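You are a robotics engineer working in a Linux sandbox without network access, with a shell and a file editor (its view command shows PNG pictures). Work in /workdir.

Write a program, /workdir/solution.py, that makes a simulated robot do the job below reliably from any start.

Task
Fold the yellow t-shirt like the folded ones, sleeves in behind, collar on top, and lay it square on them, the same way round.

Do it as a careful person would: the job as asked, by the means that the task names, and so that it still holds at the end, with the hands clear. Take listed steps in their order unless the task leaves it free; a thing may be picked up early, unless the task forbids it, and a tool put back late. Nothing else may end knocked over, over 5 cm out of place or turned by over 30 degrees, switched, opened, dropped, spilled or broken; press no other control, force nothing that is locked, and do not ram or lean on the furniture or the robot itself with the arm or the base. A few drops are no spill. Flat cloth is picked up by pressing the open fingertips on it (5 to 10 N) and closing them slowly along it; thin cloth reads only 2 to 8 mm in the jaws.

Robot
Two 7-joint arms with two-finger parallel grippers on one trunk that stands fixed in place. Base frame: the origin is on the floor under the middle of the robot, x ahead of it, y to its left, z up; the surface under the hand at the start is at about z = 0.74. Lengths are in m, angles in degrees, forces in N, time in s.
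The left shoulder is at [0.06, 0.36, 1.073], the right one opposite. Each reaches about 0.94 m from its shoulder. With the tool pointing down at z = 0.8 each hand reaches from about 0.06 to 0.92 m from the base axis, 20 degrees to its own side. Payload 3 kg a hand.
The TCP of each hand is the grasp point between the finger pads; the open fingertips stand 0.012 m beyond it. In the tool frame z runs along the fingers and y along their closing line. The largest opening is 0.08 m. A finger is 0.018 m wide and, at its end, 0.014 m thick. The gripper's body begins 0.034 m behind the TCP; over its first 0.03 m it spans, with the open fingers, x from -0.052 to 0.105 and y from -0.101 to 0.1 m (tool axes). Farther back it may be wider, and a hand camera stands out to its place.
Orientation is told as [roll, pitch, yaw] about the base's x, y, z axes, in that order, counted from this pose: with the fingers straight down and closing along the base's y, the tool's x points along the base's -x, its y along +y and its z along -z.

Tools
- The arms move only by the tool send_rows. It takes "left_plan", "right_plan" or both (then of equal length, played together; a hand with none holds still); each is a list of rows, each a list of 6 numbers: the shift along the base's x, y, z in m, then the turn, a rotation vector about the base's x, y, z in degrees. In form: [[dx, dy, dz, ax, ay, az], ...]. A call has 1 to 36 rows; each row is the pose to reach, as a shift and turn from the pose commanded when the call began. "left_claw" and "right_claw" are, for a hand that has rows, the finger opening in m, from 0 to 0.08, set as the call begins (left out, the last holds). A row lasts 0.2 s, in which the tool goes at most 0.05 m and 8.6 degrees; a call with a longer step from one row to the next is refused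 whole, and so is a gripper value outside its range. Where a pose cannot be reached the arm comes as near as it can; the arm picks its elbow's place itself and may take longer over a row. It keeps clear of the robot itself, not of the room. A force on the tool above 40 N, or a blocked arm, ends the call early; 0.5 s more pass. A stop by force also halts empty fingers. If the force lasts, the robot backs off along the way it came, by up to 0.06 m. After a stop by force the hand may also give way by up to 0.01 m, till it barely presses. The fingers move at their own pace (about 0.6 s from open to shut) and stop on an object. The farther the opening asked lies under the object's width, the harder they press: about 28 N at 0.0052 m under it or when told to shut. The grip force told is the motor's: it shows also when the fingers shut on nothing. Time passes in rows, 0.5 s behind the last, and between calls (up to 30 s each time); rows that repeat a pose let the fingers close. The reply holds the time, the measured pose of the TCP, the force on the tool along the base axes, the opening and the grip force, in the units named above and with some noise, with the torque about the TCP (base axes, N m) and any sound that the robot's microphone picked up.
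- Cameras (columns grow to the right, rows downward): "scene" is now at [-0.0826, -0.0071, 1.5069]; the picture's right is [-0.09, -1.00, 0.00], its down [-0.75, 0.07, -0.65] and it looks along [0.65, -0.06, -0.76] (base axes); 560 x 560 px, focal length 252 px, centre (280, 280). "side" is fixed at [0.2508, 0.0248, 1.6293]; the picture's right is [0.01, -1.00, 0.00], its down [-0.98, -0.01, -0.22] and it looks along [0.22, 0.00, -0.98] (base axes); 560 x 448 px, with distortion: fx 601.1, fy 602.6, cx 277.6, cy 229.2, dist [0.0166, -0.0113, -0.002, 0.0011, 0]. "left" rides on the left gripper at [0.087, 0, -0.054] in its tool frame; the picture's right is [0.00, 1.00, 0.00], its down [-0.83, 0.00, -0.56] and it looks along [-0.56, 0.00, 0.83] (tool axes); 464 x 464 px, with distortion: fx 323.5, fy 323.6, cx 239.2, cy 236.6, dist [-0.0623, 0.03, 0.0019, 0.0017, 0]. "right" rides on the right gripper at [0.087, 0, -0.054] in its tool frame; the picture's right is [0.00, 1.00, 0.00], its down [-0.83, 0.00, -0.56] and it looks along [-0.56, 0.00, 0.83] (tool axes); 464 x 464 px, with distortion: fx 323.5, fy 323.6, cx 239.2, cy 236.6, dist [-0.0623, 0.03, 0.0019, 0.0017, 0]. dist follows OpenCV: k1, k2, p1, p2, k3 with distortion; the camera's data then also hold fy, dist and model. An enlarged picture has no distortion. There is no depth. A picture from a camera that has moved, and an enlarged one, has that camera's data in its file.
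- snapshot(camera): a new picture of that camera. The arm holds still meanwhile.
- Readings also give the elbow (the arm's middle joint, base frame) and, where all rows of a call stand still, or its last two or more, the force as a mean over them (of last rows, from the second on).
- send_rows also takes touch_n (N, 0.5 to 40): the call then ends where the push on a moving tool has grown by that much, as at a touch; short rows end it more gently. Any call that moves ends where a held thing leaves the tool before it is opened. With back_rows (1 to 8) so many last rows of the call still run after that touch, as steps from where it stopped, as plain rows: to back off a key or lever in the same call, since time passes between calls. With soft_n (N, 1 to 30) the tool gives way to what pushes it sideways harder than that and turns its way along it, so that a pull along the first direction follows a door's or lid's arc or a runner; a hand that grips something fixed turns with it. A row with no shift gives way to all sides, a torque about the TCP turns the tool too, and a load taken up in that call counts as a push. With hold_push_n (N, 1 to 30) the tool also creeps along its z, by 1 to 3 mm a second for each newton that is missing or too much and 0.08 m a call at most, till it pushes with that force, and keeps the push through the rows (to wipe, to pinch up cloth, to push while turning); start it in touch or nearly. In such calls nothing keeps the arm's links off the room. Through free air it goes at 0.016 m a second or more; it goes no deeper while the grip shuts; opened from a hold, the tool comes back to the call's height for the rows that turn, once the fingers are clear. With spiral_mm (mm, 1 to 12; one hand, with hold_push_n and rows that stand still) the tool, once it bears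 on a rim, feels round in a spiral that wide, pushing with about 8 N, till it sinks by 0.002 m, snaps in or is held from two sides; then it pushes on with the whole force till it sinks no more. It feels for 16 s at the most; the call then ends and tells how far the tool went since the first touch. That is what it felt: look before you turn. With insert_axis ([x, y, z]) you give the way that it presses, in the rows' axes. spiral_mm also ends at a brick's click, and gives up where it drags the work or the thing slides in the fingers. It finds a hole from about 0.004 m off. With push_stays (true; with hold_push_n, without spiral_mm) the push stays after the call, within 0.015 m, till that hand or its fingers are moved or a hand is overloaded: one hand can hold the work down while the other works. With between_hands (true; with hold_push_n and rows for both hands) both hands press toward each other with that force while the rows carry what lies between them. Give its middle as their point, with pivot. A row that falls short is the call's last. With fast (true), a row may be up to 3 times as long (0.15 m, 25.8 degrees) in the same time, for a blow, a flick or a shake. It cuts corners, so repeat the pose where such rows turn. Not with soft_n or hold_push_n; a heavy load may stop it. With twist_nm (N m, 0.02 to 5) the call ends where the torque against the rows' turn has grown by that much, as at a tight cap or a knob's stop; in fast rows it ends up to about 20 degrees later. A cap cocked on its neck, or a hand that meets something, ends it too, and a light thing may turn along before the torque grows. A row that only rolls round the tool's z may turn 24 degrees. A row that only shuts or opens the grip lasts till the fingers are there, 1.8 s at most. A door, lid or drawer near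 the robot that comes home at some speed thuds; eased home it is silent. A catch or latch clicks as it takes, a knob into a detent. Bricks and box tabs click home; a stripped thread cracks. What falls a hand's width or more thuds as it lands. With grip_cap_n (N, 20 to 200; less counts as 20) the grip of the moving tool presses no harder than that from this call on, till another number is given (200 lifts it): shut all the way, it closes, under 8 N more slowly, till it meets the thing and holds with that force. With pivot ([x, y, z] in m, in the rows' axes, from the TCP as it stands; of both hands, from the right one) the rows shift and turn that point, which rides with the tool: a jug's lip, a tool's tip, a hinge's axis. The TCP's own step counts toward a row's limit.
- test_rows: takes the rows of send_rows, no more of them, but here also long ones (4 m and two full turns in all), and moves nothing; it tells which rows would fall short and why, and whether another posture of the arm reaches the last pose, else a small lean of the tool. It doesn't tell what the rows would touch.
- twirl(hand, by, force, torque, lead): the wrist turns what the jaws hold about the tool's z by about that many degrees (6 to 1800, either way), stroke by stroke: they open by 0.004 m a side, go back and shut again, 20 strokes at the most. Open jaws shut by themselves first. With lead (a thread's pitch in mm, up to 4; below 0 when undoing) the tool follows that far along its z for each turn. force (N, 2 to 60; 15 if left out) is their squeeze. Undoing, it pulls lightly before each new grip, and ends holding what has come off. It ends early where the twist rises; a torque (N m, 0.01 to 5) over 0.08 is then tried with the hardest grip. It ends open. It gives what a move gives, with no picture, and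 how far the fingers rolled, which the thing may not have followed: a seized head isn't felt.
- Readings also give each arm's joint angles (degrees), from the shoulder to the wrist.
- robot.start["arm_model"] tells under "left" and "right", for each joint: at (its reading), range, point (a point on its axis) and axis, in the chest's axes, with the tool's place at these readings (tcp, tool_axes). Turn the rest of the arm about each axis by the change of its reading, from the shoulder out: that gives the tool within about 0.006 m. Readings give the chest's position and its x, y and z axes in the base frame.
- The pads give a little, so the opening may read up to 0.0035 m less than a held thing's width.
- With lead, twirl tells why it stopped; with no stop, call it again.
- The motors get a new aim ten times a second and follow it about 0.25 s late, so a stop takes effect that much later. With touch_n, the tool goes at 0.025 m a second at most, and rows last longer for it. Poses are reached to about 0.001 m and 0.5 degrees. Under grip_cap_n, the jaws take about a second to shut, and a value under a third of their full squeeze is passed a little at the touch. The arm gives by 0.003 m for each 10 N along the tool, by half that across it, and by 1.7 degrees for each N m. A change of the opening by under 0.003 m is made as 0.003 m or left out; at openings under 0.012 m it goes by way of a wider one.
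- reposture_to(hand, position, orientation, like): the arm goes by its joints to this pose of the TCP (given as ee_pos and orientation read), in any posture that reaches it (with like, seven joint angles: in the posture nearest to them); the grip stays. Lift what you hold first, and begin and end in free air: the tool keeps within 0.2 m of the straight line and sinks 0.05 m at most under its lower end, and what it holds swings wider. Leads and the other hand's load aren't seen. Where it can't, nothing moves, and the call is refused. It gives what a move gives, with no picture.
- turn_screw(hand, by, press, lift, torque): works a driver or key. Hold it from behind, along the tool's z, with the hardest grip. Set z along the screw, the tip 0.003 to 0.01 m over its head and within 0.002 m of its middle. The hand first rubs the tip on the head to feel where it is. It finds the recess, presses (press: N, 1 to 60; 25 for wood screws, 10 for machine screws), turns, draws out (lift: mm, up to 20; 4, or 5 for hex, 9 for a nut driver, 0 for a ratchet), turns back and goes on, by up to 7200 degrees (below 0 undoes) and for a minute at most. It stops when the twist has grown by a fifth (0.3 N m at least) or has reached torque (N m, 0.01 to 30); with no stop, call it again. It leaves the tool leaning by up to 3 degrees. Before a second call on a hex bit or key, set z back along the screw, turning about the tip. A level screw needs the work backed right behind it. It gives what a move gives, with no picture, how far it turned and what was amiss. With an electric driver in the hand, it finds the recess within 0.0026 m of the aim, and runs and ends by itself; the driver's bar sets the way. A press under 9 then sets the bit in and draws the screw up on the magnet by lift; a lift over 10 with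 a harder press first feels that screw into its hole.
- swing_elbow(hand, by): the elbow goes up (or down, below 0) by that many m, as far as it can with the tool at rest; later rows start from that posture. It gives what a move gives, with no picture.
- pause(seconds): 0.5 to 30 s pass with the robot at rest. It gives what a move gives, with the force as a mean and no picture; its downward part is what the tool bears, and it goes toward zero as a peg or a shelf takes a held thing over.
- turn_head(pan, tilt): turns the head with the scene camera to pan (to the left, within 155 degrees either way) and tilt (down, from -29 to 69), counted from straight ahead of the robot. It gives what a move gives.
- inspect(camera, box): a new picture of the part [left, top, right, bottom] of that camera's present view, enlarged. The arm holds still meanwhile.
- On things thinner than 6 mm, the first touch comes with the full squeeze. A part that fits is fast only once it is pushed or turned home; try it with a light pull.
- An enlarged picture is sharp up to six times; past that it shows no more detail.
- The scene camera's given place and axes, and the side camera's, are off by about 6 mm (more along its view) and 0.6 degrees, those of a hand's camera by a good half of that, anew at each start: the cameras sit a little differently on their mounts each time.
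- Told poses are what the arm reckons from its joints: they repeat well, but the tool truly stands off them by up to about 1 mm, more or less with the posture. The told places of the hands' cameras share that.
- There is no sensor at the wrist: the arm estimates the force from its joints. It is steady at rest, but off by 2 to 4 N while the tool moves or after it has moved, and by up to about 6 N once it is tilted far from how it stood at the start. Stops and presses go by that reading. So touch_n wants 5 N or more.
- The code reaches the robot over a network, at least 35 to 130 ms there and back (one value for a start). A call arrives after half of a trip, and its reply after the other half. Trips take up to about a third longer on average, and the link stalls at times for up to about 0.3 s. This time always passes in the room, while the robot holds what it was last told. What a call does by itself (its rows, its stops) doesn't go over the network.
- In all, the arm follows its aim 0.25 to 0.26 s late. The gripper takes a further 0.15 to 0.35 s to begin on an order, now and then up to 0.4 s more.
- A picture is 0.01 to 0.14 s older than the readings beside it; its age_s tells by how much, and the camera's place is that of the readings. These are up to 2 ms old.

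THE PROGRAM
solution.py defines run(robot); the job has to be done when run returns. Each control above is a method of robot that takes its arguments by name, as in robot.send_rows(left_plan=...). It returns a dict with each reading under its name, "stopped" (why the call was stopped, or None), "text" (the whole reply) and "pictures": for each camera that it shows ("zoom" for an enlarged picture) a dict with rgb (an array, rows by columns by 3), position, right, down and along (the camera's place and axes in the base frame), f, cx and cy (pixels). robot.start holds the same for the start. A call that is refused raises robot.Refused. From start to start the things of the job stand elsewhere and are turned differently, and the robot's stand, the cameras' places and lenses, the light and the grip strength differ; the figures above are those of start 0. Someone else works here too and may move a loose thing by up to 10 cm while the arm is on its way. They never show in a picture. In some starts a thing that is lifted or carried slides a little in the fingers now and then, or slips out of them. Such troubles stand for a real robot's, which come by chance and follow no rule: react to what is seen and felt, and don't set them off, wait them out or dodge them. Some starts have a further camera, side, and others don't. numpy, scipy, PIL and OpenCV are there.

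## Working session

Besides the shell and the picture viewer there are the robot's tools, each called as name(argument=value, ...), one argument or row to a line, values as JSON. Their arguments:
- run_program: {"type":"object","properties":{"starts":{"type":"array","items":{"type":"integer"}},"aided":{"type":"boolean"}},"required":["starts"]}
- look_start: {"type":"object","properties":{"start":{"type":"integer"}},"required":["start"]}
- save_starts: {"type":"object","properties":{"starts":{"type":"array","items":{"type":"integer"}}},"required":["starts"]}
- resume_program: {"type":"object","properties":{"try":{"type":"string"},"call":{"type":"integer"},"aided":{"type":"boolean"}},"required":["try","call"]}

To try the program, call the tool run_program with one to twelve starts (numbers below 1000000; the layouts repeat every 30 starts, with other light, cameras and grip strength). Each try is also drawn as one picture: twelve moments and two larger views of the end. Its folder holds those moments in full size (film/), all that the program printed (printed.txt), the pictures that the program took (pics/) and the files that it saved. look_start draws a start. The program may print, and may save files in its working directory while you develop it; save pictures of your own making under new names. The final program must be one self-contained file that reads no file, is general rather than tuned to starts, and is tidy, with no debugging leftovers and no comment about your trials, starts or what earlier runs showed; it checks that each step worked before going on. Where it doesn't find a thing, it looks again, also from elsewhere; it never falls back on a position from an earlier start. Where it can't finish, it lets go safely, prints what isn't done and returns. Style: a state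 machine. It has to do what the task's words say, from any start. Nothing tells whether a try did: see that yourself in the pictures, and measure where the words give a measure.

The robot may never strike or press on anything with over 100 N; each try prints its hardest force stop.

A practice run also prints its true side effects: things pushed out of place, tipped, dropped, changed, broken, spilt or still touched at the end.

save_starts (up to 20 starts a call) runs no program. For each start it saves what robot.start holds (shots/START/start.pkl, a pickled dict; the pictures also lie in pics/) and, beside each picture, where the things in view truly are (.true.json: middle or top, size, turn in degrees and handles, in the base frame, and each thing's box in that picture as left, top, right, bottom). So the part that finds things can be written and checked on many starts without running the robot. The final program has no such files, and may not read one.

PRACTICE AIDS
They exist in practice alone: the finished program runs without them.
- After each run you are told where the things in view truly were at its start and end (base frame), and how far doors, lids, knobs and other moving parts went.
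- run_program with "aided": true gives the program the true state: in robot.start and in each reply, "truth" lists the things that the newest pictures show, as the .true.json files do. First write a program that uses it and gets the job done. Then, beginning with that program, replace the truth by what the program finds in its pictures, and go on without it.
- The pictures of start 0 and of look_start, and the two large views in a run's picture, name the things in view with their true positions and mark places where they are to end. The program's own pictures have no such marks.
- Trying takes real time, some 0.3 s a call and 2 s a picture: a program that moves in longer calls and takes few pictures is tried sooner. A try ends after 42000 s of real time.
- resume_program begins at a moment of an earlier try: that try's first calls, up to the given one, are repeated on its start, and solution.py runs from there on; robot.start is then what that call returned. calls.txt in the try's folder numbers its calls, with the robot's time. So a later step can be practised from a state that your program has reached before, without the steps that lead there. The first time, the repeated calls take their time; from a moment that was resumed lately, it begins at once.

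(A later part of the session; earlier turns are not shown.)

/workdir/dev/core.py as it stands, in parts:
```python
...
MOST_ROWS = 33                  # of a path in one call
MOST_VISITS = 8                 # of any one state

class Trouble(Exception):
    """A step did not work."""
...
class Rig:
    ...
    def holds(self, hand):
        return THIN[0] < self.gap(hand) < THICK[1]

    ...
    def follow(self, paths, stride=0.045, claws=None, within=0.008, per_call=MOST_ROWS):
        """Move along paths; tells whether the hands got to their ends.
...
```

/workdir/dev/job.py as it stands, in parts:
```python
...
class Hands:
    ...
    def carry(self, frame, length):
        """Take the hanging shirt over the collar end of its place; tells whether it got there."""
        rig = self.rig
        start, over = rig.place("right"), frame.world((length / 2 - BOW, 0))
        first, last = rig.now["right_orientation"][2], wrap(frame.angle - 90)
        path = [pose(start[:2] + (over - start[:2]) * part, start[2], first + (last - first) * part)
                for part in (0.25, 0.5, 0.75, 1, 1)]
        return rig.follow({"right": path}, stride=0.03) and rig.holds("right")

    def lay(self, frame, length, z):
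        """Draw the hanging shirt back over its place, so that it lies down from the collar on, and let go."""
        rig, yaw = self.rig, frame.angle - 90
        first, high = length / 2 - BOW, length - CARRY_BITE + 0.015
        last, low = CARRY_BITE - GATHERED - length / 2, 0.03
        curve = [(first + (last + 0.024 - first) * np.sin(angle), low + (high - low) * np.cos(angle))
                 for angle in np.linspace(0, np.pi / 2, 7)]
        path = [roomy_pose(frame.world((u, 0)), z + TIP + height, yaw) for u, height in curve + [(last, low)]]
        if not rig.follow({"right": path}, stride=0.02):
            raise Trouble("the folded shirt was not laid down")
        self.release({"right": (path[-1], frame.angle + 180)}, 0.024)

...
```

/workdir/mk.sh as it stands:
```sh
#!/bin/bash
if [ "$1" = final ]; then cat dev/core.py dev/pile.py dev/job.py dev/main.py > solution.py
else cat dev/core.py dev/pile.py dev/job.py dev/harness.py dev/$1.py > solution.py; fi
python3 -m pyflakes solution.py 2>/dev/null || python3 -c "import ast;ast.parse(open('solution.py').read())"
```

```bash
cd /workdir && ls runs/026_start82 runs/026_start82/pics | tail -8; tail -n 6 runs/026_start82/log.txt | cut -c1-200; python3 - <<'E'
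import cv2,glob,numpy as np
ims=[cv2.resize(cv2.imread(f),(400,400)) for f in ('runs/058_start301/pics/124_zoom.png',sorted(glob.glob('runs/058_start303/pics/*zoom.png'))[-1],sorted(glob.glob('runs/062_start312/pics/*zoom.png'))[-1])]
cv2.imwrite('pics/m.png',np.hstack(ims))
E
```

```text
095_right.json
095_right.png
097_zoom.json
097_zoom.png
100_right.json
100_right.png
107_zoom.json
107_zoom.png
#85 send t=141.8 w=2100 | r [0.397,0.023,1.019] [0,0,89] Fz=-0.1 gap=7.4 g=34 E=[0.1,-0.3,1.39] 
STATE carry
#86 send t=147.3 w=2562 | r [0.695,-0.42,1.019] [0,0,-79] Fz=0.1 gap=6.5 g=32 E=[0.24,-0.37,1.35] 
#87 inspect {'camera': 'scene', 'box': [328, 186, 466, 324]}
HEAD (array([0., 0.]), 0.0)
STATE lay_down
```

View /workdir/pics/m.png

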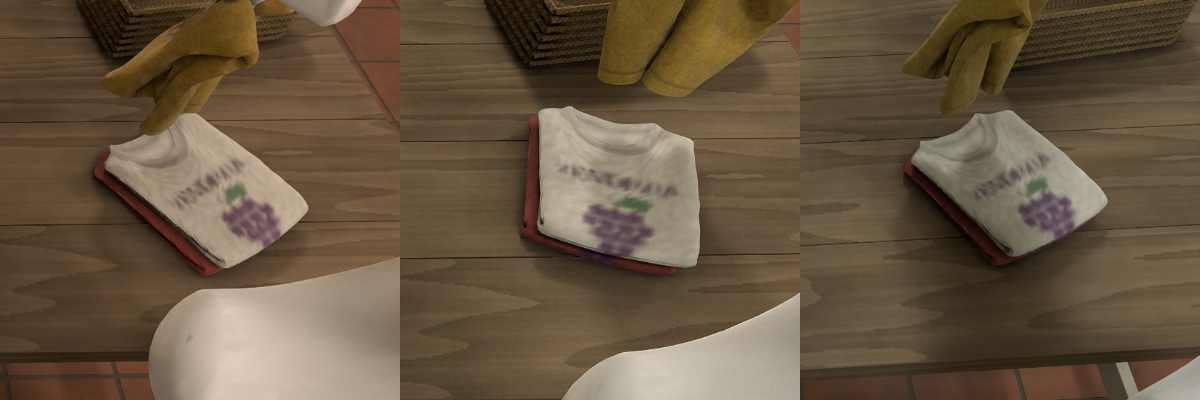

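```bash
cd /workdir && python3 - <<'E'
import glob,re
rows=[]
for f in glob.glob('runs/0[2-6]*_start*/log.txt'):
    pt=pw=None; st=''
    for l in open(f):
        if l.startswith('STATE'): st=l.split()[1]
        m=re.match(r'#\d+ (\w+) t=([\d.]+) w=(\d+)',l)
        if m:
            t,w=float(m[2]),int(m[3])
            if pt is not None: rows.append((w-pw,round(t-pt,1),st,f[5:-8],re.findall(r'g=(\d+)',l)))
            pt,pw=t,w
rows.sort(reverse=True)
for r in rows[:22]: print(r)
import collections
by=collections.defaultdict(list)
for r in rows: by[r[2]].append(r)
print({k:(v[0][0],max(x[1] for x in v)) for k,v in by.items()})
E
sed -n '/^STATE pick_up/,/^STATE smooth/p' runs/062_start312/log.txt | cut -c1-150
```

```text
(477, 4.6, 'lay_down', '026_start67', ['24'])
(462, 5.5, 'carry', '026_start82', ['32'])
(456, 5.6, 'carry', '026_start67', ['23'])
(437, 4.9, 'carry', '062_start312', ['28'])
(384, 6.5, 'carry', '041_start188', ['29'])
(377, 4.5, 'lay_down', '023_start126', ['28'])
(372, 6.4, 'carry', '062_start314', ['30'])
(365, 7.2, 'carry', '031_start174', ['17'])
(355, 7.1, 'carry', '057_start243', ['42'])
(347, 5.8, 'pick_up', '027_start140', ['21'])
(339, 7.2, 'carry', '057_start260', ['27'])
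(331, 4.6, 'lay_down', '062_start312', ['28'])
(330, 7.2, 'carry', '027_start146', ['19'])
(318, 6.5, 'carry', '057_start235', ['29'])
(318, 6.4, 'carry', '027_start123', ['16'])
(317, 5.6, 'carry', '023_start135', ['15'])
(313, 5.6, 'lay_down', '051_start233', ['0'])
(311, 6.3, 'carry', '027_start140', ['19'])
(303, 5.8, 'pick_up', '027_start144', ['11'])
(303, 4.7, 'carry', '026_start132', ['6'])
(302, 7.2, 'carry', '057_start234', ['20'])
(301, 5.8, 'pick_up', '047_start198', ['22'])
{'lay_down': (477, 7.4), 'carry': (462, 7.3), 'pick_up': (347, 6.6), 'fold_side': (277, 6.4), 'pull_nearer': (269, 5.8), 'fold_half': (248, 7.4), 'smooth': (157, 4.2), 'tuck': (149, 5.6), '': (142, 7.8), 'flatten': (114, 4.5), 'square_up': (96, 2.1), 'recover': (56, 5.9), 'check_pile': (19, 4.1), 'find_packet': (15, 3.8), 'confirm_pile': (10, 4.5), 'find_shirt': (6, 3.3), 'find_pile': (6, 3.1), 'check_half': (5, 3.9)}
STATE pick_up
#100 send t=144.2 w=1650 right_=0.08 | r [0.498,0.059,0.851] [0,0,81] Fz=-0.9 gap=79.6 g=0 E=[0.24,-0.23,1.31] 
#101 snapshot {'camera': 'right'}
closeup [ 0.002 -0.002] 0.985
#102 send t=146.3 w=1687 | r [0.503,0.076,0.769] [0,0,81] Fz=-1.9 gap=79.6 g=0 E=[0.27,-0.19,1.26] 
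#103 send t=148.3 w=1755 hold_p=8.0 | r [0.503,0.077,0.761] [0,0,81] Fz=8.2 gap=79.6 g=0 E=[0.27,-0.19,1.26] 
#104 send t=151.6 w=1890 hold_p=8.0 right_=0.0 | r [0.504,0.078,0.763] [0,0,81] Fz=9.2 gap=10.1 g=31 E=[0.27,-0.19,1.26] 
PINCH [10.1]
#105 send t=154.3 w=1994 | r [0.407,0.091,1.018] [0,0,81] Fz=-1.3 gap=9.7 g=30 E=[0.14,-0.27,1.38] 
STATE carry
#106 send t=159.2 w=2431 | r [0.622,-0.329,1.019] [0,0,-60] Fz=0.4 gap=9.0 g=28 E=[0.17,-0.35,1.38] 
#107 inspect {'camera': 'scene', 'box': [294, 188, 411, 305]}
HEAD (array([0., 0.]), 0.0)
STATE lay_down
#108 send t=163.8 w=2762 | r [0.495,-0.4,0.812] [0,0,-61] Fz=1.4 gap=9.0 g=28 E=[0.22,-0.36,1.36] 
#109 send t=164.8 w=2803 right_=0.024 | r [0.495,-0.4,0.812] [0,0,-61] Fz=0.8 gap=24.1 g=0 E=[0.22,-0.36,1.36] 
#110 send t=166.2 w=2842 | r [0.484,-0.408,0.836] [0,0,-61] Fz=-1.5 gap=24.1 g=0 E=[0.19,-0.36,1.37] 
#111 send t=167.2 w=2868 | r [0.485,-0.408,0.872] [0,0,-61] Fz=-0.1 gap=24.1 g=0 E=[0.15,-0.37,1.39] 
#112 repo t=169.2 w=2880 | r [0.569,-0.428,1.067] [0,23,-61] Fz=-1.2 gap=24.1 g=0 E=[0.16,-0.38,1.38] 
#113 snapshot {'camera': 'right'}
LAID d=[-0.003 -0.003] a=3.2 0.211x0.173 fill 0.96 out 0.003 w97 off 0.013 bare 0 None
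STATE smooth
```

```bash
cd /workdir && cp dev/core.py dev/core_062.bak && cp dev/job.py dev/job_062.bak && python3 - <<'E'
s=open('dev/job.py').read()
def rep(a,b):
    global s
    assert s.count(a)==1,a
    s=s.replace(a,b)
rep('''        return rig.follow({"right": path}, stride=0.03) and rig.holds("right")''','''        return rig.follow({"right": path}, stride=0.03, within=0.025, per_call=LADEN_ROWS) and rig.holds("right")''')
rep('''        if not rig.follow({"right": path}, stride=0.02):
            raise Trouble("the folded shirt was not laid down")''','''        if not rig.follow({"right": path}, stride=0.02, per_call=LADEN_ROWS):
            raise Trouble("the folded shirt was not laid down")''')
open('dev/job.py','w').write(s)
s=open('dev/core.py').read()
rep('''MOST_VISITS = 8 ''','''LADEN_ROWS = 12                 # the same while the folded shirt hangs from the hand
MOST_VISITS = 8 ''')
open('dev/core.py','w').write(s)
E
./mk.sh e11; timeout 500 python3 dev/mock.py | tail -1; ./mk.sh final; awk 'length>120' solution.py | wc -l; grep -n -i "truth\|harness\|open(" solution.py; cp solution.py dev/final_063.bak
```

```text
The shirt lies folded on the pile.
0
477:    def is_open(self):
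952:            if self.shirt.is_open():
```

run_program(
  starts=[320,321,322,323,324,327,328,329,332,333,334,341],
)

```text
start 320: the program ran to its end; ended at 241 s after 155 calls; force stops 0; side effects: none; picture: runs/063_start320/film.png
truly, at the start (base frame, m): yellow t-shirt middle [0.492, -0.006, 0.742], its own corners (two of the hem, then the upper outer ends) [[0.269, -0.185, 0.742], [0.252, 0.148, 0.742], [0.594, 0.251, 0.743], [0.62, -0.253, 0.743]], the middle of its top edge [0.695, 0.004, 0.742], 100% lying open; folded white t-shirt middle [0.529, -0.578, 0.771], turned -116.0 degrees; folded red t-shirt middle [0.537, -0.574, 0.75], turned -119.0 degrees
truly, at the end (base frame, m): yellow t-shirt middle [0.511, -0.567, 0.793], its own corners (two of the hem, then the upper outer ends) [[0.594, -0.577, 0.799], [0.582, -0.633, 0.797], [0.57, -0.54, 0.804], [0.532, -0.489, 0.789]], the middle of its top edge [0.604, -0.623, 0.783], 28% lying open; folded white t-shirt middle [0.529, -0.578, 0.771], turned -116.0 degrees; folded red t-shirt middle [0.537, -0.574, 0.75], turned -119.0 degrees
The shirt lies folded on the pile.

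start 321: the program ran to its end; ended at 278 s after 180 calls; force stops 0; side effects: none; picture: runs/063_start321/film.png
truly, at the start (base frame, m): yellow t-shirt middle [0.563, 0.103, 0.742], its own corners (two of the hem, then the upper outer ends) [[0.358, -0.096, 0.742], [0.31, 0.234, 0.742], [0.64, 0.37, 0.743], [0.714, -0.13, 0.743]], the middle of its top edge [0.764, 0.133, 0.742], 100% lying open; folded white t-shirt middle [0.485, -0.323, 0.771], turned -92.0 degrees; folded red t-shirt middle [0.495, -0.321, 0.75], turned -94.0 degrees
truly, at the end (base frame, m): yellow t-shirt middle [0.475, -0.321, 0.795], its own corners (two of the hem, then the upper outer ends) [[0.565, -0.308, 0.796], [0.576, -0.378, 0.791], [0.509, -0.269, 0.803], [0.444, -0.248, 0.789]], the middle of its top edge [0.58, -0.317, 0.787], 26% lying open; folded white t-shirt middle [0.485, -0.323, 0.771], turned -92.0 degrees; folded red t-shirt middle [0.495, -0.321, 0.75], turned -94.0 degrees
The shirt lies folded on the pile.

start 322: the program ran to its end; ended at 253 s after 156 calls; force stops 0; side effects: none; picture: runs/063_start322/film.png
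truly, at the start (base frame, m): yellow t-shirt middle [0.539, 0.004, 0.742], its own corners (two of the hem, then the upper outer ends) [[0.284, -0.124, 0.742], [0.336, 0.205, 0.742], [0.692, 0.235, 0.743], [0.613, -0.263, 0.743]], the middle of its top edge [0.739, -0.028, 0.742], 100% lying open; folded white t-shirt middle [0.533, -0.457, 0.771], turned -80.0 degrees; folded red t-shirt middle [0.544, -0.445, 0.75], turned -82.0 degrees
truly, at the end (base frame, m): yellow t-shirt middle [0.518, -0.456, 0.794], its own corners (two of the hem, then the upper outer ends) [[0.608, -0.439, 0.797], [0.599, -0.461, 0.797], [0.55, -0.392, 0.802], [0.499, -0.388, 0.787]], the middle of its top edge [0.624, -0.444, 0.784], 26% lying open; folded white t-shirt middle [0.534, -0.457, 0.771], turned -80.0 degrees; folded red t-shirt middle [0.544, -0.445, 0.75], turned -82.0 degrees
The shirt lies folded on the pile.

start 323: the program ran to its end; ended at 297 s after 191 calls; force stops 0; side effects: none; picture: runs/063_start323/film.png
truly, at the start (base frame, m): yellow t-shirt middle [0.567, -0.033, 0.742], its own corners (two of the hem, then the upper outer ends) [[0.37, -0.239, 0.742], [0.309, 0.089, 0.742], [0.634, 0.236, 0.743], [0.726, -0.26, 0.743]], the middle of its top edge [0.766, 0.004, 0.742], 100% lying open; folded white t-shirt middle [0.401, -0.39, 0.771], turned -96.0 degrees; folded red t-shirt middle [0.411, -0.393, 0.75], turned -99.0 degrees
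truly, at the end (base frame, m): yellow t-shirt middle [0.345, -0.383, 0.788], its own corners (two of the hem, then the upper outer ends) [[0.433, -0.383, 0.797], [0.437, -0.41, 0.795], [0.374, -0.332, 0.802], [0.341, -0.318, 0.793]], the middle of its top edge [0.447, -0.418, 0.79], 23% lying open; folded white t-shirt middle [0.405, -0.391, 0.771], turned -97.0 degrees; folded red t-shirt middle [0.413, -0.391, 0.75], turned -98.0 degrees
Not done: the shirt is not folded as neatly as those on the pile.

start 324: the program ran to its end; ended at 295 s after 189 calls; force stops 0; side effects: none; picture: runs/063_start324/film.png
truly, at the start (base frame, m): yellow t-shirt middle [0.584, 0.066, 0.742], its own corners (two of the hem, then the upper outer ends) [[0.418, -0.166, 0.742], [0.311, 0.149, 0.742], [0.611, 0.342, 0.743], [0.774, -0.136, 0.743]], the middle of its top edge [0.776, 0.132, 0.742], 100% lying open; folded white t-shirt middle [0.488, -0.419, 0.771], turned -115.0 degrees; folded red t-shirt middle [0.497, -0.415, 0.75], turned -118.0 degrees
truly, at the end (base frame, m): yellow t-shirt middle [0.481, -0.407, 0.794], its own corners (two of the hem, then the upper outer ends) [[0.577, -0.415, 0.793], [0.552, -0.448, 0.793], [0.538, -0.377, 0.806], [0.494, -0.327, 0.787]], the middle of its top edge [0.578, -0.465, 0.783], 27% lying open; folded white t-shirt middle [0.488, -0.419, 0.771], turned -115.0 degrees; folded red t-shirt middle [0.497, -0.415, 0.75], turned -118.0 degrees
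The shirt lies folded on the pile.

start 327: the program ran to its end; ended at 308 s after 191 calls; force stops 0; side effects: none; picture: runs/063_start327/film.png
truly, at the start (base frame, m): yellow t-shirt middle [0.574, -0.011, 0.742], its own corners (two of the hem, then the upper outer ends) [[0.366, -0.206, 0.742], [0.323, 0.125, 0.742], [0.656, 0.254, 0.743], [0.72, -0.247, 0.743]], the middle of its top edge [0.775, 0.015, 0.742], 100% lying open; folded white t-shirt middle [0.577, -0.48, 0.771], turned -79.0 degrees; folded red t-shirt middle [0.588, -0.468, 0.75], turned -82.0 degrees
truly, at the end (base frame, m): yellow t-shirt middle [0.557, -0.483, 0.795], its own corners (two of the hem, then the upper outer ends) [[0.651, -0.448, 0.804], [0.662, -0.49, 0.797], [0.577, -0.425, 0.8], [0.516, -0.433, 0.788]], the middle of its top edge [0.653, -0.458, 0.812], 24% lying open; folded white t-shirt middle [0.578, -0.48, 0.771], turned -79.0 degrees; folded red t-shirt middle [0.588, -0.468, 0.75], turned -82.0 degrees
The shirt lies folded on the pile.

start 328: the program ran to its end; ended at 276 s after 178 calls; force stops 0; side effects: none; picture: runs/063_start328/film.png
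truly, at the start (base frame, m): yellow t-shirt middle [0.546, 0.044, 0.742], its own corners (two of the hem, then the upper outer ends) [[0.288, -0.077, 0.742], [0.349, 0.25, 0.742], [0.705, 0.271, 0.743], [0.613, -0.225, 0.743]], the middle of its top edge [0.745, 0.007, 0.742], 100% lying open; folded white t-shirt middle [0.493, -0.438, 0.771], turned -113.0 degrees; folded red t-shirt middle [0.502, -0.434, 0.75], turned -115.0 degrees
truly, at the end (base frame, m): yellow t-shirt middle [0.487, -0.431, 0.794], its own corners (two of the hem, then the upper outer ends) [[0.531, -0.431, 0.783], [0.569, -0.454, 0.785], [0.544, -0.392, 0.808], [0.517, -0.371, 0.793]], the middle of its top edge [0.59, -0.491, 0.784], 28% lying open; folded white t-shirt middle [0.493, -0.438, 0.771], turned -113.0 degrees; folded red t-shirt middle [0.502, -0.434, 0.75], turned -115.0 degrees
The shirt lies folded on the pile.

start 329: the program ran to its end; ended at 228 s after 153 calls; force stops 0; side effects: none; picture: runs/063_start329/film.png
truly, at the start (base frame, m): yellow t-shirt middle [0.54, -0.05, 0.742], its own corners (two of the hem, then the upper outer ends) [[0.361, -0.272, 0.742], [0.272, 0.049, 0.742], [0.584, 0.224, 0.743], [0.718, -0.263, 0.743]], the middle of its top edge [0.735, 0.004, 0.742], 100% lying open; folded white t-shirt middle [0.553, -0.597, 0.771], turned -64.0 degrees; folded red t-shirt middle [0.56, -0.592, 0.75], turned -67.0 degrees
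truly, at the end (base frame, m): yellow t-shirt middle [0.537, -0.6, 0.793], its own corners (two of the hem, then the upper outer ends) [[0.609, -0.539, 0.787], [0.618, -0.57, 0.788], [0.543, -0.537, 0.802], [0.48, -0.537, 0.792]], the middle of its top edge [0.635, -0.558, 0.784], 27% lying open; folded white t-shirt middle [0.553, -0.597, 0.771], turned -64.0 degrees; folded red t-shirt middle [0.56, -0.592, 0.75], turned -67.0 degrees
The shirt lies folded on the pile.

start 332: the program ran to its end; ended at 249 s after 158 calls; force stops 0; side effects: none; picture: runs/063_start332/film.png
truly, at the start (base frame, m): yellow t-shirt middle [0.563, -0.078, 0.742], its own corners (two of the hem, then the upper outer ends) [[0.335, -0.248, 0.742], [0.329, 0.085, 0.742], [0.673, 0.177, 0.743], [0.682, -0.328, 0.743]], the middle of its top edge [0.766, -0.074, 0.742], 100% lying open; folded white t-shirt middle [0.464, -0.439, 0.771], turned -81.0 degrees; folded red t-shirt middle [0.475, -0.427, 0.75], turned -83.0 degrees
truly, at the end (base frame, m): yellow t-shirt middle [0.457, -0.438, 0.794], its own corners (two of the hem, then the upper outer ends) [[0.548, -0.409, 0.792], [0.545, -0.43, 0.786], [0.475, -0.375, 0.799], [0.45, -0.378, 0.791]], the middle of its top edge [0.556, -0.43, 0.784], 24% lying open; folded white t-shirt middle [0.464, -0.439, 0.771], turned -81.0 degrees; folded red t-shirt middle [0.475, -0.427, 0.75], turned -83.0 degrees
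The shirt lies folded on the pile.

start 333: the simulator could not run this start; take another

start 334: the program ran to its end; ended at 248 s after 161 calls; force stops 0; side effects: none; picture: runs/063_start334/film.png
truly, at the start (base frame, m): yellow t-shirt middle [0.538, -0.033, 0.742], its own corners (two of the hem, then the upper outer ends) [[0.324, -0.222, 0.742], [0.291, 0.11, 0.742], [0.628, 0.229, 0.743], [0.677, -0.273, 0.743]], the middle of its top edge [0.74, -0.013, 0.742], 100% lying open; folded white t-shirt middle [0.496, -0.503, 0.771], turned -117.0 degrees; folded red t-shirt middle [0.505, -0.499, 0.75], turned -119.0 degrees
truly, at the end (base frame, m): yellow t-shirt middle [0.492, -0.499, 0.795], its own corners (two of the hem, then the upper outer ends) [[0.576, -0.523, 0.787], [0.563, -0.578, 0.793], [0.54, -0.459, 0.804], [0.492, -0.435, 0.791]], the middle of its top edge [0.578, -0.544, 0.784], 26% lying open; folded white t-shirt middle [0.496, -0.503, 0.771], turned -117.0 degrees; folded red t-shirt middle [0.505, -0.499, 0.75], turned -119.0 degrees
The shirt lies folded on the pile.

start 341: the program ran to its end; ended at 238 s after 157 calls; force stops 0; side effects: none; picture: runs/063_start341/film.png
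truly, at the start (base frame, m): yellow t-shirt middle [0.549, -0.114, 0.742], its own corners (two of the hem, then the upper outer ends) [[0.311, -0.27, 0.742], [0.325, 0.062, 0.742], [0.675, 0.133, 0.743], [0.653, -0.371, 0.743]], the middle of its top edge [0.752, -0.123, 0.742], 100% lying open; folded white t-shirt middle [0.487, -0.548, 0.771], turned -103.0 degrees; folded red t-shirt middle [0.497, -0.549, 0.75], turned -106.0 degrees
truly, at the end (base frame, m): yellow t-shirt middle [0.478, -0.541, 0.793], its own corners (two of the hem, then the upper outer ends) [[0.572, -0.54, 0.789], [0.54, -0.605, 0.795], [0.507, -0.511, 0.803], [0.485, -0.457, 0.789]], the middle of its top edge [0.58, -0.571, 0.783], 28% lying open; folded white t-shirt middle [0.487, -0.549, 0.771], turned -104.0 degrees; folded red t-shirt middle [0.497, -0.549, 0.75], turned -106.0 degrees
The shirt lies folded on the pile.
```

```bash
cd /workdir; python3 dev/judge.py 063; python3 dev/laid.py runs/063_start*; ls runs/063_start333/pics | tail -6; ls -la --time-style=full-iso runs/063_start333; ls -la --time-style=full-iso runs/063_start3*/printed.txt | cut -c30-; tail -n 95 runs/063_start323/calls.txt | awk '{printf "%s:%s:%s ",$1,$2,substr($4,1,4)}'
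```

```text
320 size 222x188 pile 222x181 mid [-9. -2.] turn 0.6 corners 10 box [-10.  -6.  -8.   4.] out 2 The shirt li
321 size 219x187 pile 224x183 mid [0. 0.] turn 3.6 corners 9 box [-0. -2.  2.  7.] out 1 The shirt li
322 size 221x185 pile 224x183 mid [-2.  4.] turn -4.3 corners 13 box [-10.  -2.  -0.   4.] out 6 The shirt li
323 size 182x179 pile 220x179 mid [-30.  -6.] turn -2.8 corners 53 box [-11.  -9. -45.  -6.] out 2 Not done: th
324 size 222x190 pile 221x181 mid [2. 6.] turn 2.5 corners 16 box [ 1.  1.  6. 18.] out 4 The shirt li
327 size 207x175 pile 221x181 mid [-8.  1.] turn 3.8 corners 21 box [ -3.   4. -12.   4.] out 5 The shirt li
328 size 232x192 pile 226x185 mid [7. 1.] turn 2.8 corners 15 box [-5. -3. 13.  7.] out 6 The shirt li
329 size 217x185 pile 217x179 mid [-5.  2.] turn 1.8 corners 8 box [-6. -1. -3.  6.] out 3 The shirt li
332 size 204x177 pile 217x178 mid [ 3. -0.] turn -0.8 corners 11 box [ 9. -1. -1. -0.] out 2 The shirt li
333 not measured IndexError('list index out of range') 
334 size 217x184 pile 226x185 mid [6. 0.] turn 4.4 corners 18 box [ 1. -0.  4.  2.] out 4 The shirt li
341 size 220x194 pile 221x180 mid [0. 2.] turn 0.6 corners 10 box [ 0. -6.  2. 11.] out 2 The shirt li
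063_start320 -25 (-7,-0) 2.3° 215x181 > (-7,-2) 1.0° 214x187 > (-9,-2) 0.6° 222x188
063_start321 -1 (5,3) 0.9° 203x181 > (6,1) 1.0° 205x186 > (0,0) 3.6° 219x187
063_start322 11 (3,-1) -5.4° 206x176 > (3,3) -4.9° 210x183 > (-2,4) -4.3° 221x185
063_start323 -6 (-9,0) 0.5° 215x163 > (-8,5) 1.5° 217x168 > (-6,-2) 0.6° 218x170 > (-24,-1) 1.5° 210x173 > (-11,0) 1.6° 225x169 > (-30,-6) -2.8° 182x179
063_start324 -24 (1,9) 4.0° 212x171 > (1,8) 3.8° 212x174 > (0,17) 6.0° 213x183 > (4,2) 3.2° 217x188 > (2,6) 2.5° 222x190
063_start327 11 (-6,0) 3.8° 215x161 > (-5,-5) 2.4° 215x164 > (-5,-4) 2.6° 212x170 > (-14,-5) 4.1° 209x174 > (2,-6) 4.3° 211x173 > (-2,4) 2.9° 213x170 > (-8,1) 3.8° 207x175
063_start328 -22 (2,11) 6.7° 217x173 > (2,9) 5.9° 218x176 > (3,10) 7.5° 223x178 > (3,9) 6.9° 223x178 > (8,-2) 1.5° 224x194 > (7,1) 2.8° 232x192
063_start329 27 (-0,1) 1.0° 208x180 > (1,1) 2.0° 213x183 > (-5,2) 1.8° 217x185
063_start332 10 (8,-2) -2.8° 197x167 > (8,-1) -1.7° 197x171 > (9,0) -1.1° 199x175 > (3,-0) -0.8° 204x177
063_start334 -26 (9,4) 4.4° 215x176 > (8,3) 4.5° 213x178 > (7,1) 4.1° 214x182 > (6,0) 4.4° 217x184
063_start341 -13 (0,5) 0.6° 208x179 > (2,8) 1.8° 212x189 > (2,2) 1.0° 211x192 > (0,2) 0.6° 220x194
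117_zoom.json
117_zoom.png
120_right.json
120_right.png
129_zoom.json
129_zoom.png
total 84
drwxr-xr-x   4 agent agent  4096 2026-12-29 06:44:06.595194251 +0000 .
drwxr-xr-x 284 agent agent 12288 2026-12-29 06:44:10.815194405 +0000 ..
drwxr-xr-x   2 agent agent  4096 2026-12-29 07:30:38.880604732 +0000 .link
drwxr-xr-x   2 agent agent  4096 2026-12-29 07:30:38.537747152 +0000 pics
-rw-r--r--   1 agent agent     0 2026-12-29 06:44:06.527429019 +0000 printed.txt
-rw-r--r--   1 agent agent 59515 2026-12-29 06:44:05.999072111 +0000 solution.py
026-12-29 07:56:04.062270184 +0000 runs/063_start320/printed.txt
026-12-29 08:03:06.883367505 +0000 runs/063_start321/printed.txt
026-12-29 08:04:53.733135933 +0000 runs/063_start322/printed.txt
026-12-29 08:21:58.630652864 +0000 runs/063_start323/printed.txt
026-12-29 08:06:07.863374120 +0000 runs/063_start324/printed.txt
026-12-29 08:19:53.976335484 +0000 runs/063_start327/printed.txt
026-12-29 08:08:42.519379772 +0000 runs/063_start328/printed.txt
026-12-29 07:59:23.648124728 +0000 runs/063_start329/printed.txt
026-12-29 08:04:25.827063846 +0000 runs/063_start332/printed.txt
026-12-29 06:44:06.527429019 +0000 runs/063_start333/printed.txt
026-12-29 08:00:10.935361074 +0000 runs/063_start334/printed.txt
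026-12-29 08:00:52.499362593 +0000 runs/063_start341/printed.txt
97:128.4:send 98:128.5:snap 99:129.7:send 100:131.7:send 101:135.5:send 102:138.1:send 103:141.1:send 104:144.1:send 105:145.6:send 106:145.7:insp 107:149.0:send 108:150.8:send 109:152.0:send 110:153.4:send 111:154.3:send 112:156.1:repo 113:156.1:snap 114:159.4:send 115:160.2:send 116:162.2:send 117:164.6:send 118:165.6:send 119:167.0:send 120:167.8:send 121:169.8:send 122:172.7:send 123:173.7:send 124:175.8:repo 125:175.9:snap 126:177.7:send 127:179.7:send 128:181.1:send 129:182.1:send 130:184.1:repo 131:184.1:snap 132:187.4:send 133:189.4:send 134:193.2:send 135:194.2:send 136:195.3:send 137:197.3:send 138:198.8:send 139:200.8:send 140:202.6:send 141:204.6:send 142:206.2:send 143:208.2:send 144:210.2:send 145:212.2:send 146:214.0:send 147:216.0:send 148:217.7:send 149:219.7:send 150:221.2:send 151:223.2:send 152:224.2:send 153:227.7:repo 154:227.8:snap 155:231.4:send 156:233.4:send 157:235.4:send 158:237.4:send 159:238.3:send 160:240.4:repo 161:240.4:snap 162:244.0:send 163:245.9:send 164:249.8:send 165:250.8:send 166:252.2:send 167:254.2:send 168:256.2:send 169:258.2:send 170:259.9:send 171:261.9:send 172:263.9:send 173:265.6:send 174:267.6:send 175:269.0:send 176:270.9:send 177:272.9:send 178:274.8:send 179:276.5:send 180:278.5:send 181:280.4:send 182:282.4:send 183:284.4:send 184:285.7:send 185:287.8:send 186:288.9:send 187:292.4:repo 188:292.4:snap 189:294.1:send 190:294.9:send 191:296.9:repo 
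```

View /workdir/pics/m.png

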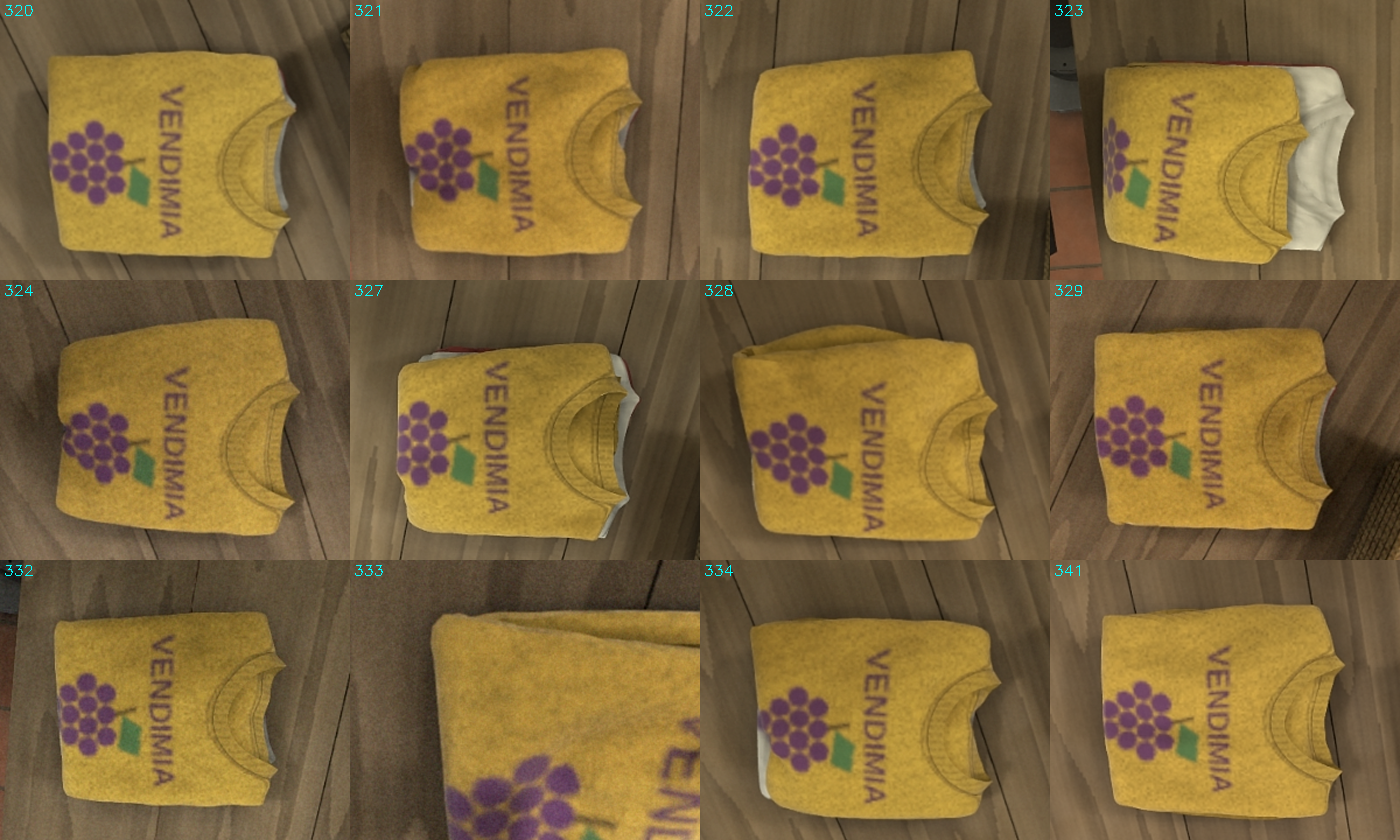

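```bash
cd /workdir && grep -l grip_cap dev/*.py dev/old/* runs/*/solution.py 2>/dev/null | head; grep -h "grip_cap" dev/*.py | head -5 | cut -c1-220; python3 - <<'E'
import glob,cv2,numpy as np
fs=sorted(glob.glob('runs/063_start323/pics/*right.png'))[-6:]
ims=[cv2.resize(cv2.imread(f)[40:280,60:360],(350,280),interpolation=cv2.INTER_CUBIC) for f in fs]
fl=sorted(glob.glob('runs/063_start323/film/*')); print(fl)
ims+= [cv2.resize(cv2.imread(f),(350,280)) for f in fl[-6:-4]]
cv2.imwrite('pics/m.png',np.vstack([np.hstack(ims[i:i+4]) for i in (0,4)]))
E
grep -l "PILE True d=\[ 0.40" runs/0[3-6]*/log.txt | head; for d in runs/0[45]*_start*; do [ -f $d/log.txt ] && awk -v d=$d '/^STATE flatten/{c=1;n=0} c&&/^#/{n++; match($0,/t=[0-9.]+/);t=substr($0,RSTART+2,RLENGTH-2); if(n<=5&&n>1&&t-pt>2.6) print d,n,t-pt,substr($0,1,130); pt=t}' $d/log.txt; done | head -20
```

```text
dev/r10.py
dev/r6.py
dev/r7.py
dev/r8.py
dev/r9.py
runs/035_start170/solution.py
runs/036_start170/solution.py
runs/037_start170/solution.py
runs/038_start170/solution.py
runs/039_start170/solution.py
        rig.stay(['right'],2,claw=0,hold_push_n=V['press'],**({'grip_cap_n':V['first_cap']} if V.get('first_cap') else {})); res.append(f"z {z0:.4f}>{rig.place('right')[2]:.4f} {rig.gap('right')*1000:.1f}/{rig.now['right
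        rig.stay(['right'],3,claw=0,grip_cap_n=V['cap']); res.append(f"{rig.gap('right')*1000:.1f}/{rig.now['right_grip_force']:.0f}")
            rig.follow({'right':3*[rig.raised('right',0.003)]}); rig.stay(['right'],1,claw=V['bite'],grip_cap_n=200); rig.go({'right':rig.raised('right',0.03)})
        rig.stay(['right'],5,claw=0,grip_cap_n=V['cap']); head()
    if V['cap']: rig.stay(['right'],5,claw=0,grip_cap_n=V['cap'])
['runs/063_start323/film/00_0s.png', 'runs/063_start323/film/01_22s.png', 'runs/063_start323/film/02_40s.png', 'runs/063_start323/film/03_68s.png', 'runs/063_start323/film/04_84s.png', 'runs/063_start323/film/05_107s.png', 'runs/063_start323/film/06_114s.png', 'runs/063_start323/film/07_144s.png', 'runs/063_start323/film/08_170s.png', 'runs/063_start323/film/09_212s.png', 'runs/063_start323/film/10_251s.png', 'runs/063_start323/film/11_297s.png']
runs/051_start218 3 2.6 #127 send t=204.8 w=3325 | r [0.365,-0.527,0.811] [0,0,-13] Fz=0.6 gap=40.0 g=0 E=[0.16,-0.41,1.38] 
runs/057_start234 3 2.9 #160 send t=251.4 w=4864 | r [0.398,-0.374,0.812] [0,0,-20] Fz=-0.2 gap=39.8 g=0 E=[0.16,-0.37,1.38] 
```

View /workdir/pics/m.png

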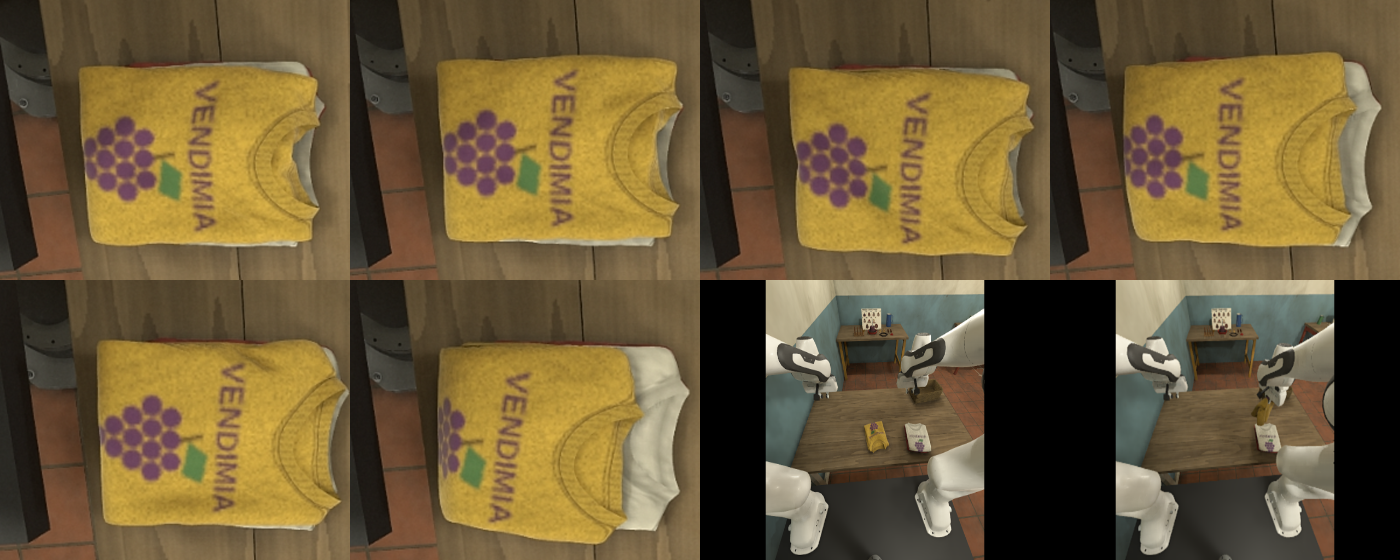

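```bash
cd /workdir && sed -n '/^STATE flatten/,$p' runs/051_start233/log.txt | cut -c1-170 | head -34; grep -n "def flatten" -A 8 runs/051_start233/solution.py; cat dev/r10.py | head -40 | cut -c1-260
```

```text
STATE flatten
#128 send t=205.2 w=3736 right_=0.04 | r [0.328,-0.382,0.817] [0,11,-6] Fz=0.6 gap=39.9 g=0 E=[0.12,-0.36,1.39] 
#129 send t=207.2 w=3807 hold_p=7.0 | r [0.327,-0.382,0.807] [0,11,-6] Fz=2.8 gap=39.9 g=0 E=[0.13,-0.36,1.39] 
#130 send t=209.7 w=3913 | r [0.299,-0.38,0.807] [0,11,-6] Fz=0.4 gap=39.9 g=0 E=[0.12,-0.26,1.38] 
#131 send t=210.8 w=3953 | r [0.298,-0.379,0.856] [0,11,-6] Fz=0.6 gap=39.9 g=0 E=[0.03,-0.18,1.34] 
DRAW 174 0.028
#132 send t=211.9 w=3972 right_=0.08 | r [0.305,-0.412,0.818] [1,17,-6] Fz=-0.2 gap=80.0 g=0 E=[0.13,-0.24,1.37] 
#133 send t=213.9 w=4053 hold_p=12.0 | r [0.302,-0.411,0.802] [1,16,-6] Fz=10.1 gap=80.0 g=0 E=[0.15,-0.26,1.37] 
#134 send t=215.6 w=4103 right_=0.08 | r [0.31,-0.348,0.816] [-2,16,-7] Fz=0.1 gap=80.0 g=0 E=[0.09,-0.2,1.36] 
#135 send t=217.6 w=4166 hold_p=12.0 | r [0.307,-0.348,0.802] [-1,16,-6] Fz=11.9 gap=79.8 g=0 E=[0.11,-0.21,1.36] 
#136 send t=219.2 w=4213 right_=0.08 | r [0.36,-0.353,0.816] [-1,3,-7] Fz=1.0 gap=80.0 g=0 E=[0.12,-0.24,1.37] 
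#137 send t=221.3 w=4282 hold_p=12.0 | r [0.36,-0.354,0.803] [0,2,-7] Fz=9.3 gap=79.8 g=0 E=[0.14,-0.24,1.37] 
#138 send t=223.1 w=4329 right_=0.08 | r [0.354,-0.418,0.817] [0,3,-6] Fz=1.4 gap=80.0 g=0 E=[0.14,-0.29,1.38] 
#139 send t=225.1 w=4397 hold_p=12.0 | r [0.354,-0.418,0.803] [0,2,-6] Fz=8.6 gap=80.0 g=0 E=[0.16,-0.31,1.38] 
#140 send t=227.2 w=4441 right_=0.08 | r [0.404,-0.423,0.817] [0,0,-6] Fz=-0.5 gap=80.0 g=0 E=[0.17,-0.31,1.38] 
#141 send t=229.2 w=4497 hold_p=12.0 | r [0.404,-0.424,0.802] [0,0,-6] Fz=9.8 gap=79.8 g=0 E=[0.19,-0.3,1.37] 
#142 send t=231.4 w=4539 right_=0.08 | r [0.411,-0.36,0.816] [-1,0,-6] Fz=0.7 gap=80.0 g=0 E=[0.16,-0.29,1.37] 
#143 send t=233.4 w=4596 hold_p=12.0 | r [0.411,-0.36,0.804] [-1,0,-6] Fz=8.9 gap=80.0 g=0 E=[0.18,-0.28,1.37] 
#144 send t=235.7 w=4630 right_=0.08 | r [0.463,-0.365,0.816] [0,0,-6] Fz=1.6 gap=80.0 g=0 E=[0.19,-0.44,1.36] 
#145 send t=237.7 w=4674 hold_p=12.0 | r [0.463,-0.366,0.802] [0,0,-6] Fz=5.3 gap=80.0 g=0 E=[0.2,-0.45,1.35] 
#146 send t=239.3 w=4696 right_=0.08 | r [0.456,-0.428,0.817] [0,0,-6] Fz=0.5 gap=80.0 g=0 E=[0.18,-0.46,1.36] 
#147 send t=241.3 w=4730 hold_p=12.0 | r [0.456,-0.428,0.801] [0,0,-6] Fz=4.4 gap=80.0 g=0 E=[0.19,-0.47,1.35] 
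#148 send t=242.3 w=4748 | r [0.456,-0.43,0.849] [0,0,-6] Fz=-0.1 gap=80.0 g=0 E=[0.15,-0.41,1.38] 
STATE check_pile
#149 repo t=244.7 w=4751 | r [0.391,-0.449,1.066] [0,23,-97] Fz=0.6 gap=80.0 g=0 E=[-0.02,-0.3,1.38] 
#150 snapshot {'camera': 'right'}
LAID d=[-0.009  0.001] a=0.4 0.215x0.191 fill 0.96 out 0.002 off 0.014 bare 0 top 0.813
TRUTH on mid [-0.016  0.004] [[0.085, 0.021], [0.071, -0.031], [0.026, 0.044], [-0.035, 0.072], [0.089, 0.009]] top 0.813 open 0.27
#151 send t=246.3 w=4754 left_c=0.03 right_=0.03 | l [0.53,0.3,1.03] [0,0,0] Fz=1.5 gap=29.8 g=0 E=[0.09,0.36,1.4] | r [0.391,-0.449,1.066] [0,23,-97] Fz=0.7 gap=29.8 g=0
#152 send t=247.2 w=4755 | l [0.53,0.3,1.03] [0,0,0] Fz=1.5 gap=29.8 g=0 E=[0.09,0.36,1.4] | r [0.391,-0.449,1.066] [0,23,-97] Fz=0.6 gap=29.8 g=0 E=[-0.02,-0.3,1.38] 
#153 repo t=249.2 w=4758 | r [0.53,-0.3,1.03] [0,0,0] Fz=0.5 gap=29.8 g=0 E=[0.09,-0.35,1.4] 
1122:    def flatten(self):
1123-        """Stroke out the hump that the fingers left at the fold, then pat the whole shirt down."""
1124-        fold = self.packet.frame.moved((-self.packet.length / 2, 0), 180)
1125-        short = self.pile.length / 2 + self.pile.frame.local(fold.origin)[0]
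1126-        self.hands.draw_out(fold.moved((-0.035, 0)), float(np.clip(short + 0.022, 0.015, 0.04)), self.pile_z)
1127-        self.hands.pat(self.packet, self.pile_z)
1128-        return self.check_pile
1129-
1130-    def check_pile(self):
def experiment(spy):
    V=dict(bite=0.07,cover=-0.004,press=7,tilt=0,cap=30,turn=-200,again=0); V.update(@V@); say(V)
    j=Job(spy); rig=j.rig; H=j.hands; yaw=V['yaw']; out=yaw-90; z=TABLE+0.014; length=V['length']
    at=np.array(V['tcp'])+heading(out)*(0.035-0.004); p=Pinch(at,out,yaw,V['bite'],V['cover']); res=[]
    def head():
        rig.head_picture(); t=spy.thing('yellow'); d=rig.place('right')[2]-np.array(t['own_corners']+[t['neck']])[:,2]; res.append(f"{rig.gap('right')*1000:.1f}/{rig.now['right_grip_force']:.0f} {(d*1000).round().astype(int)}")
    def P(h): a,t=p.pose(h); return a,leaning(V['tilt'],out+180)*t
    for k in range(1+V['again']):
        rig.follow({'right':[P(z+TIP+0.03),P(z+TIP+0.003)]},claws={'right':V['bite']})
        H.press(['right'],V['press'])
        if V.get('twice'): H.press(['right'],V['press'])
        z0=rig.place('right')[2]
        rig.stay(['right'],2,claw=0,hold_push_n=V['press'],**({'grip_cap_n':V['first_cap']} if V.get('first_cap') else {})); res.append(f"z {z0:.4f}>{rig.place('right')[2]:.4f} {rig.gap('right')*1000:.1f}/{rig.now['right_grip_force']:.0f}")
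        rig.stay(['right'],3,claw=0,grip_cap_n=V['cap']); res.append(f"{rig.gap('right')*1000:.1f}/{rig.now['right_grip_force']:.0f}")
        if k<V['again']:
            rig.follow({'right':3*[rig.raised('right',0.003)]}); rig.stay(['right'],1,claw=V['bite'],grip_cap_n=200); rig.go({'right':rig.raised('right',0.03)})
    hang=length-CARRY_BITE+0.014; start,way=rig.place('right')[:2],heading(out+180)*hang
    rig.follow({'right':[pose(start+0.4*way,z+0.7*hang,yaw),pose(start+0.6*way,0.772+TIP+hang+0.08,yaw)]},stride=0.03); head()
    rig.follow({'right':[pose((0.5,-0.2),rig.place('right')[2],yaw)]})
    rig.now=spy.send_rows(right_plan=[[0,0,0,0,0,V['turn']*(i+1)/9] for i in range(9)]+[[0,0,0,0,0,V['turn']]]*3); head()
    print(*res,sep=' | ')
```

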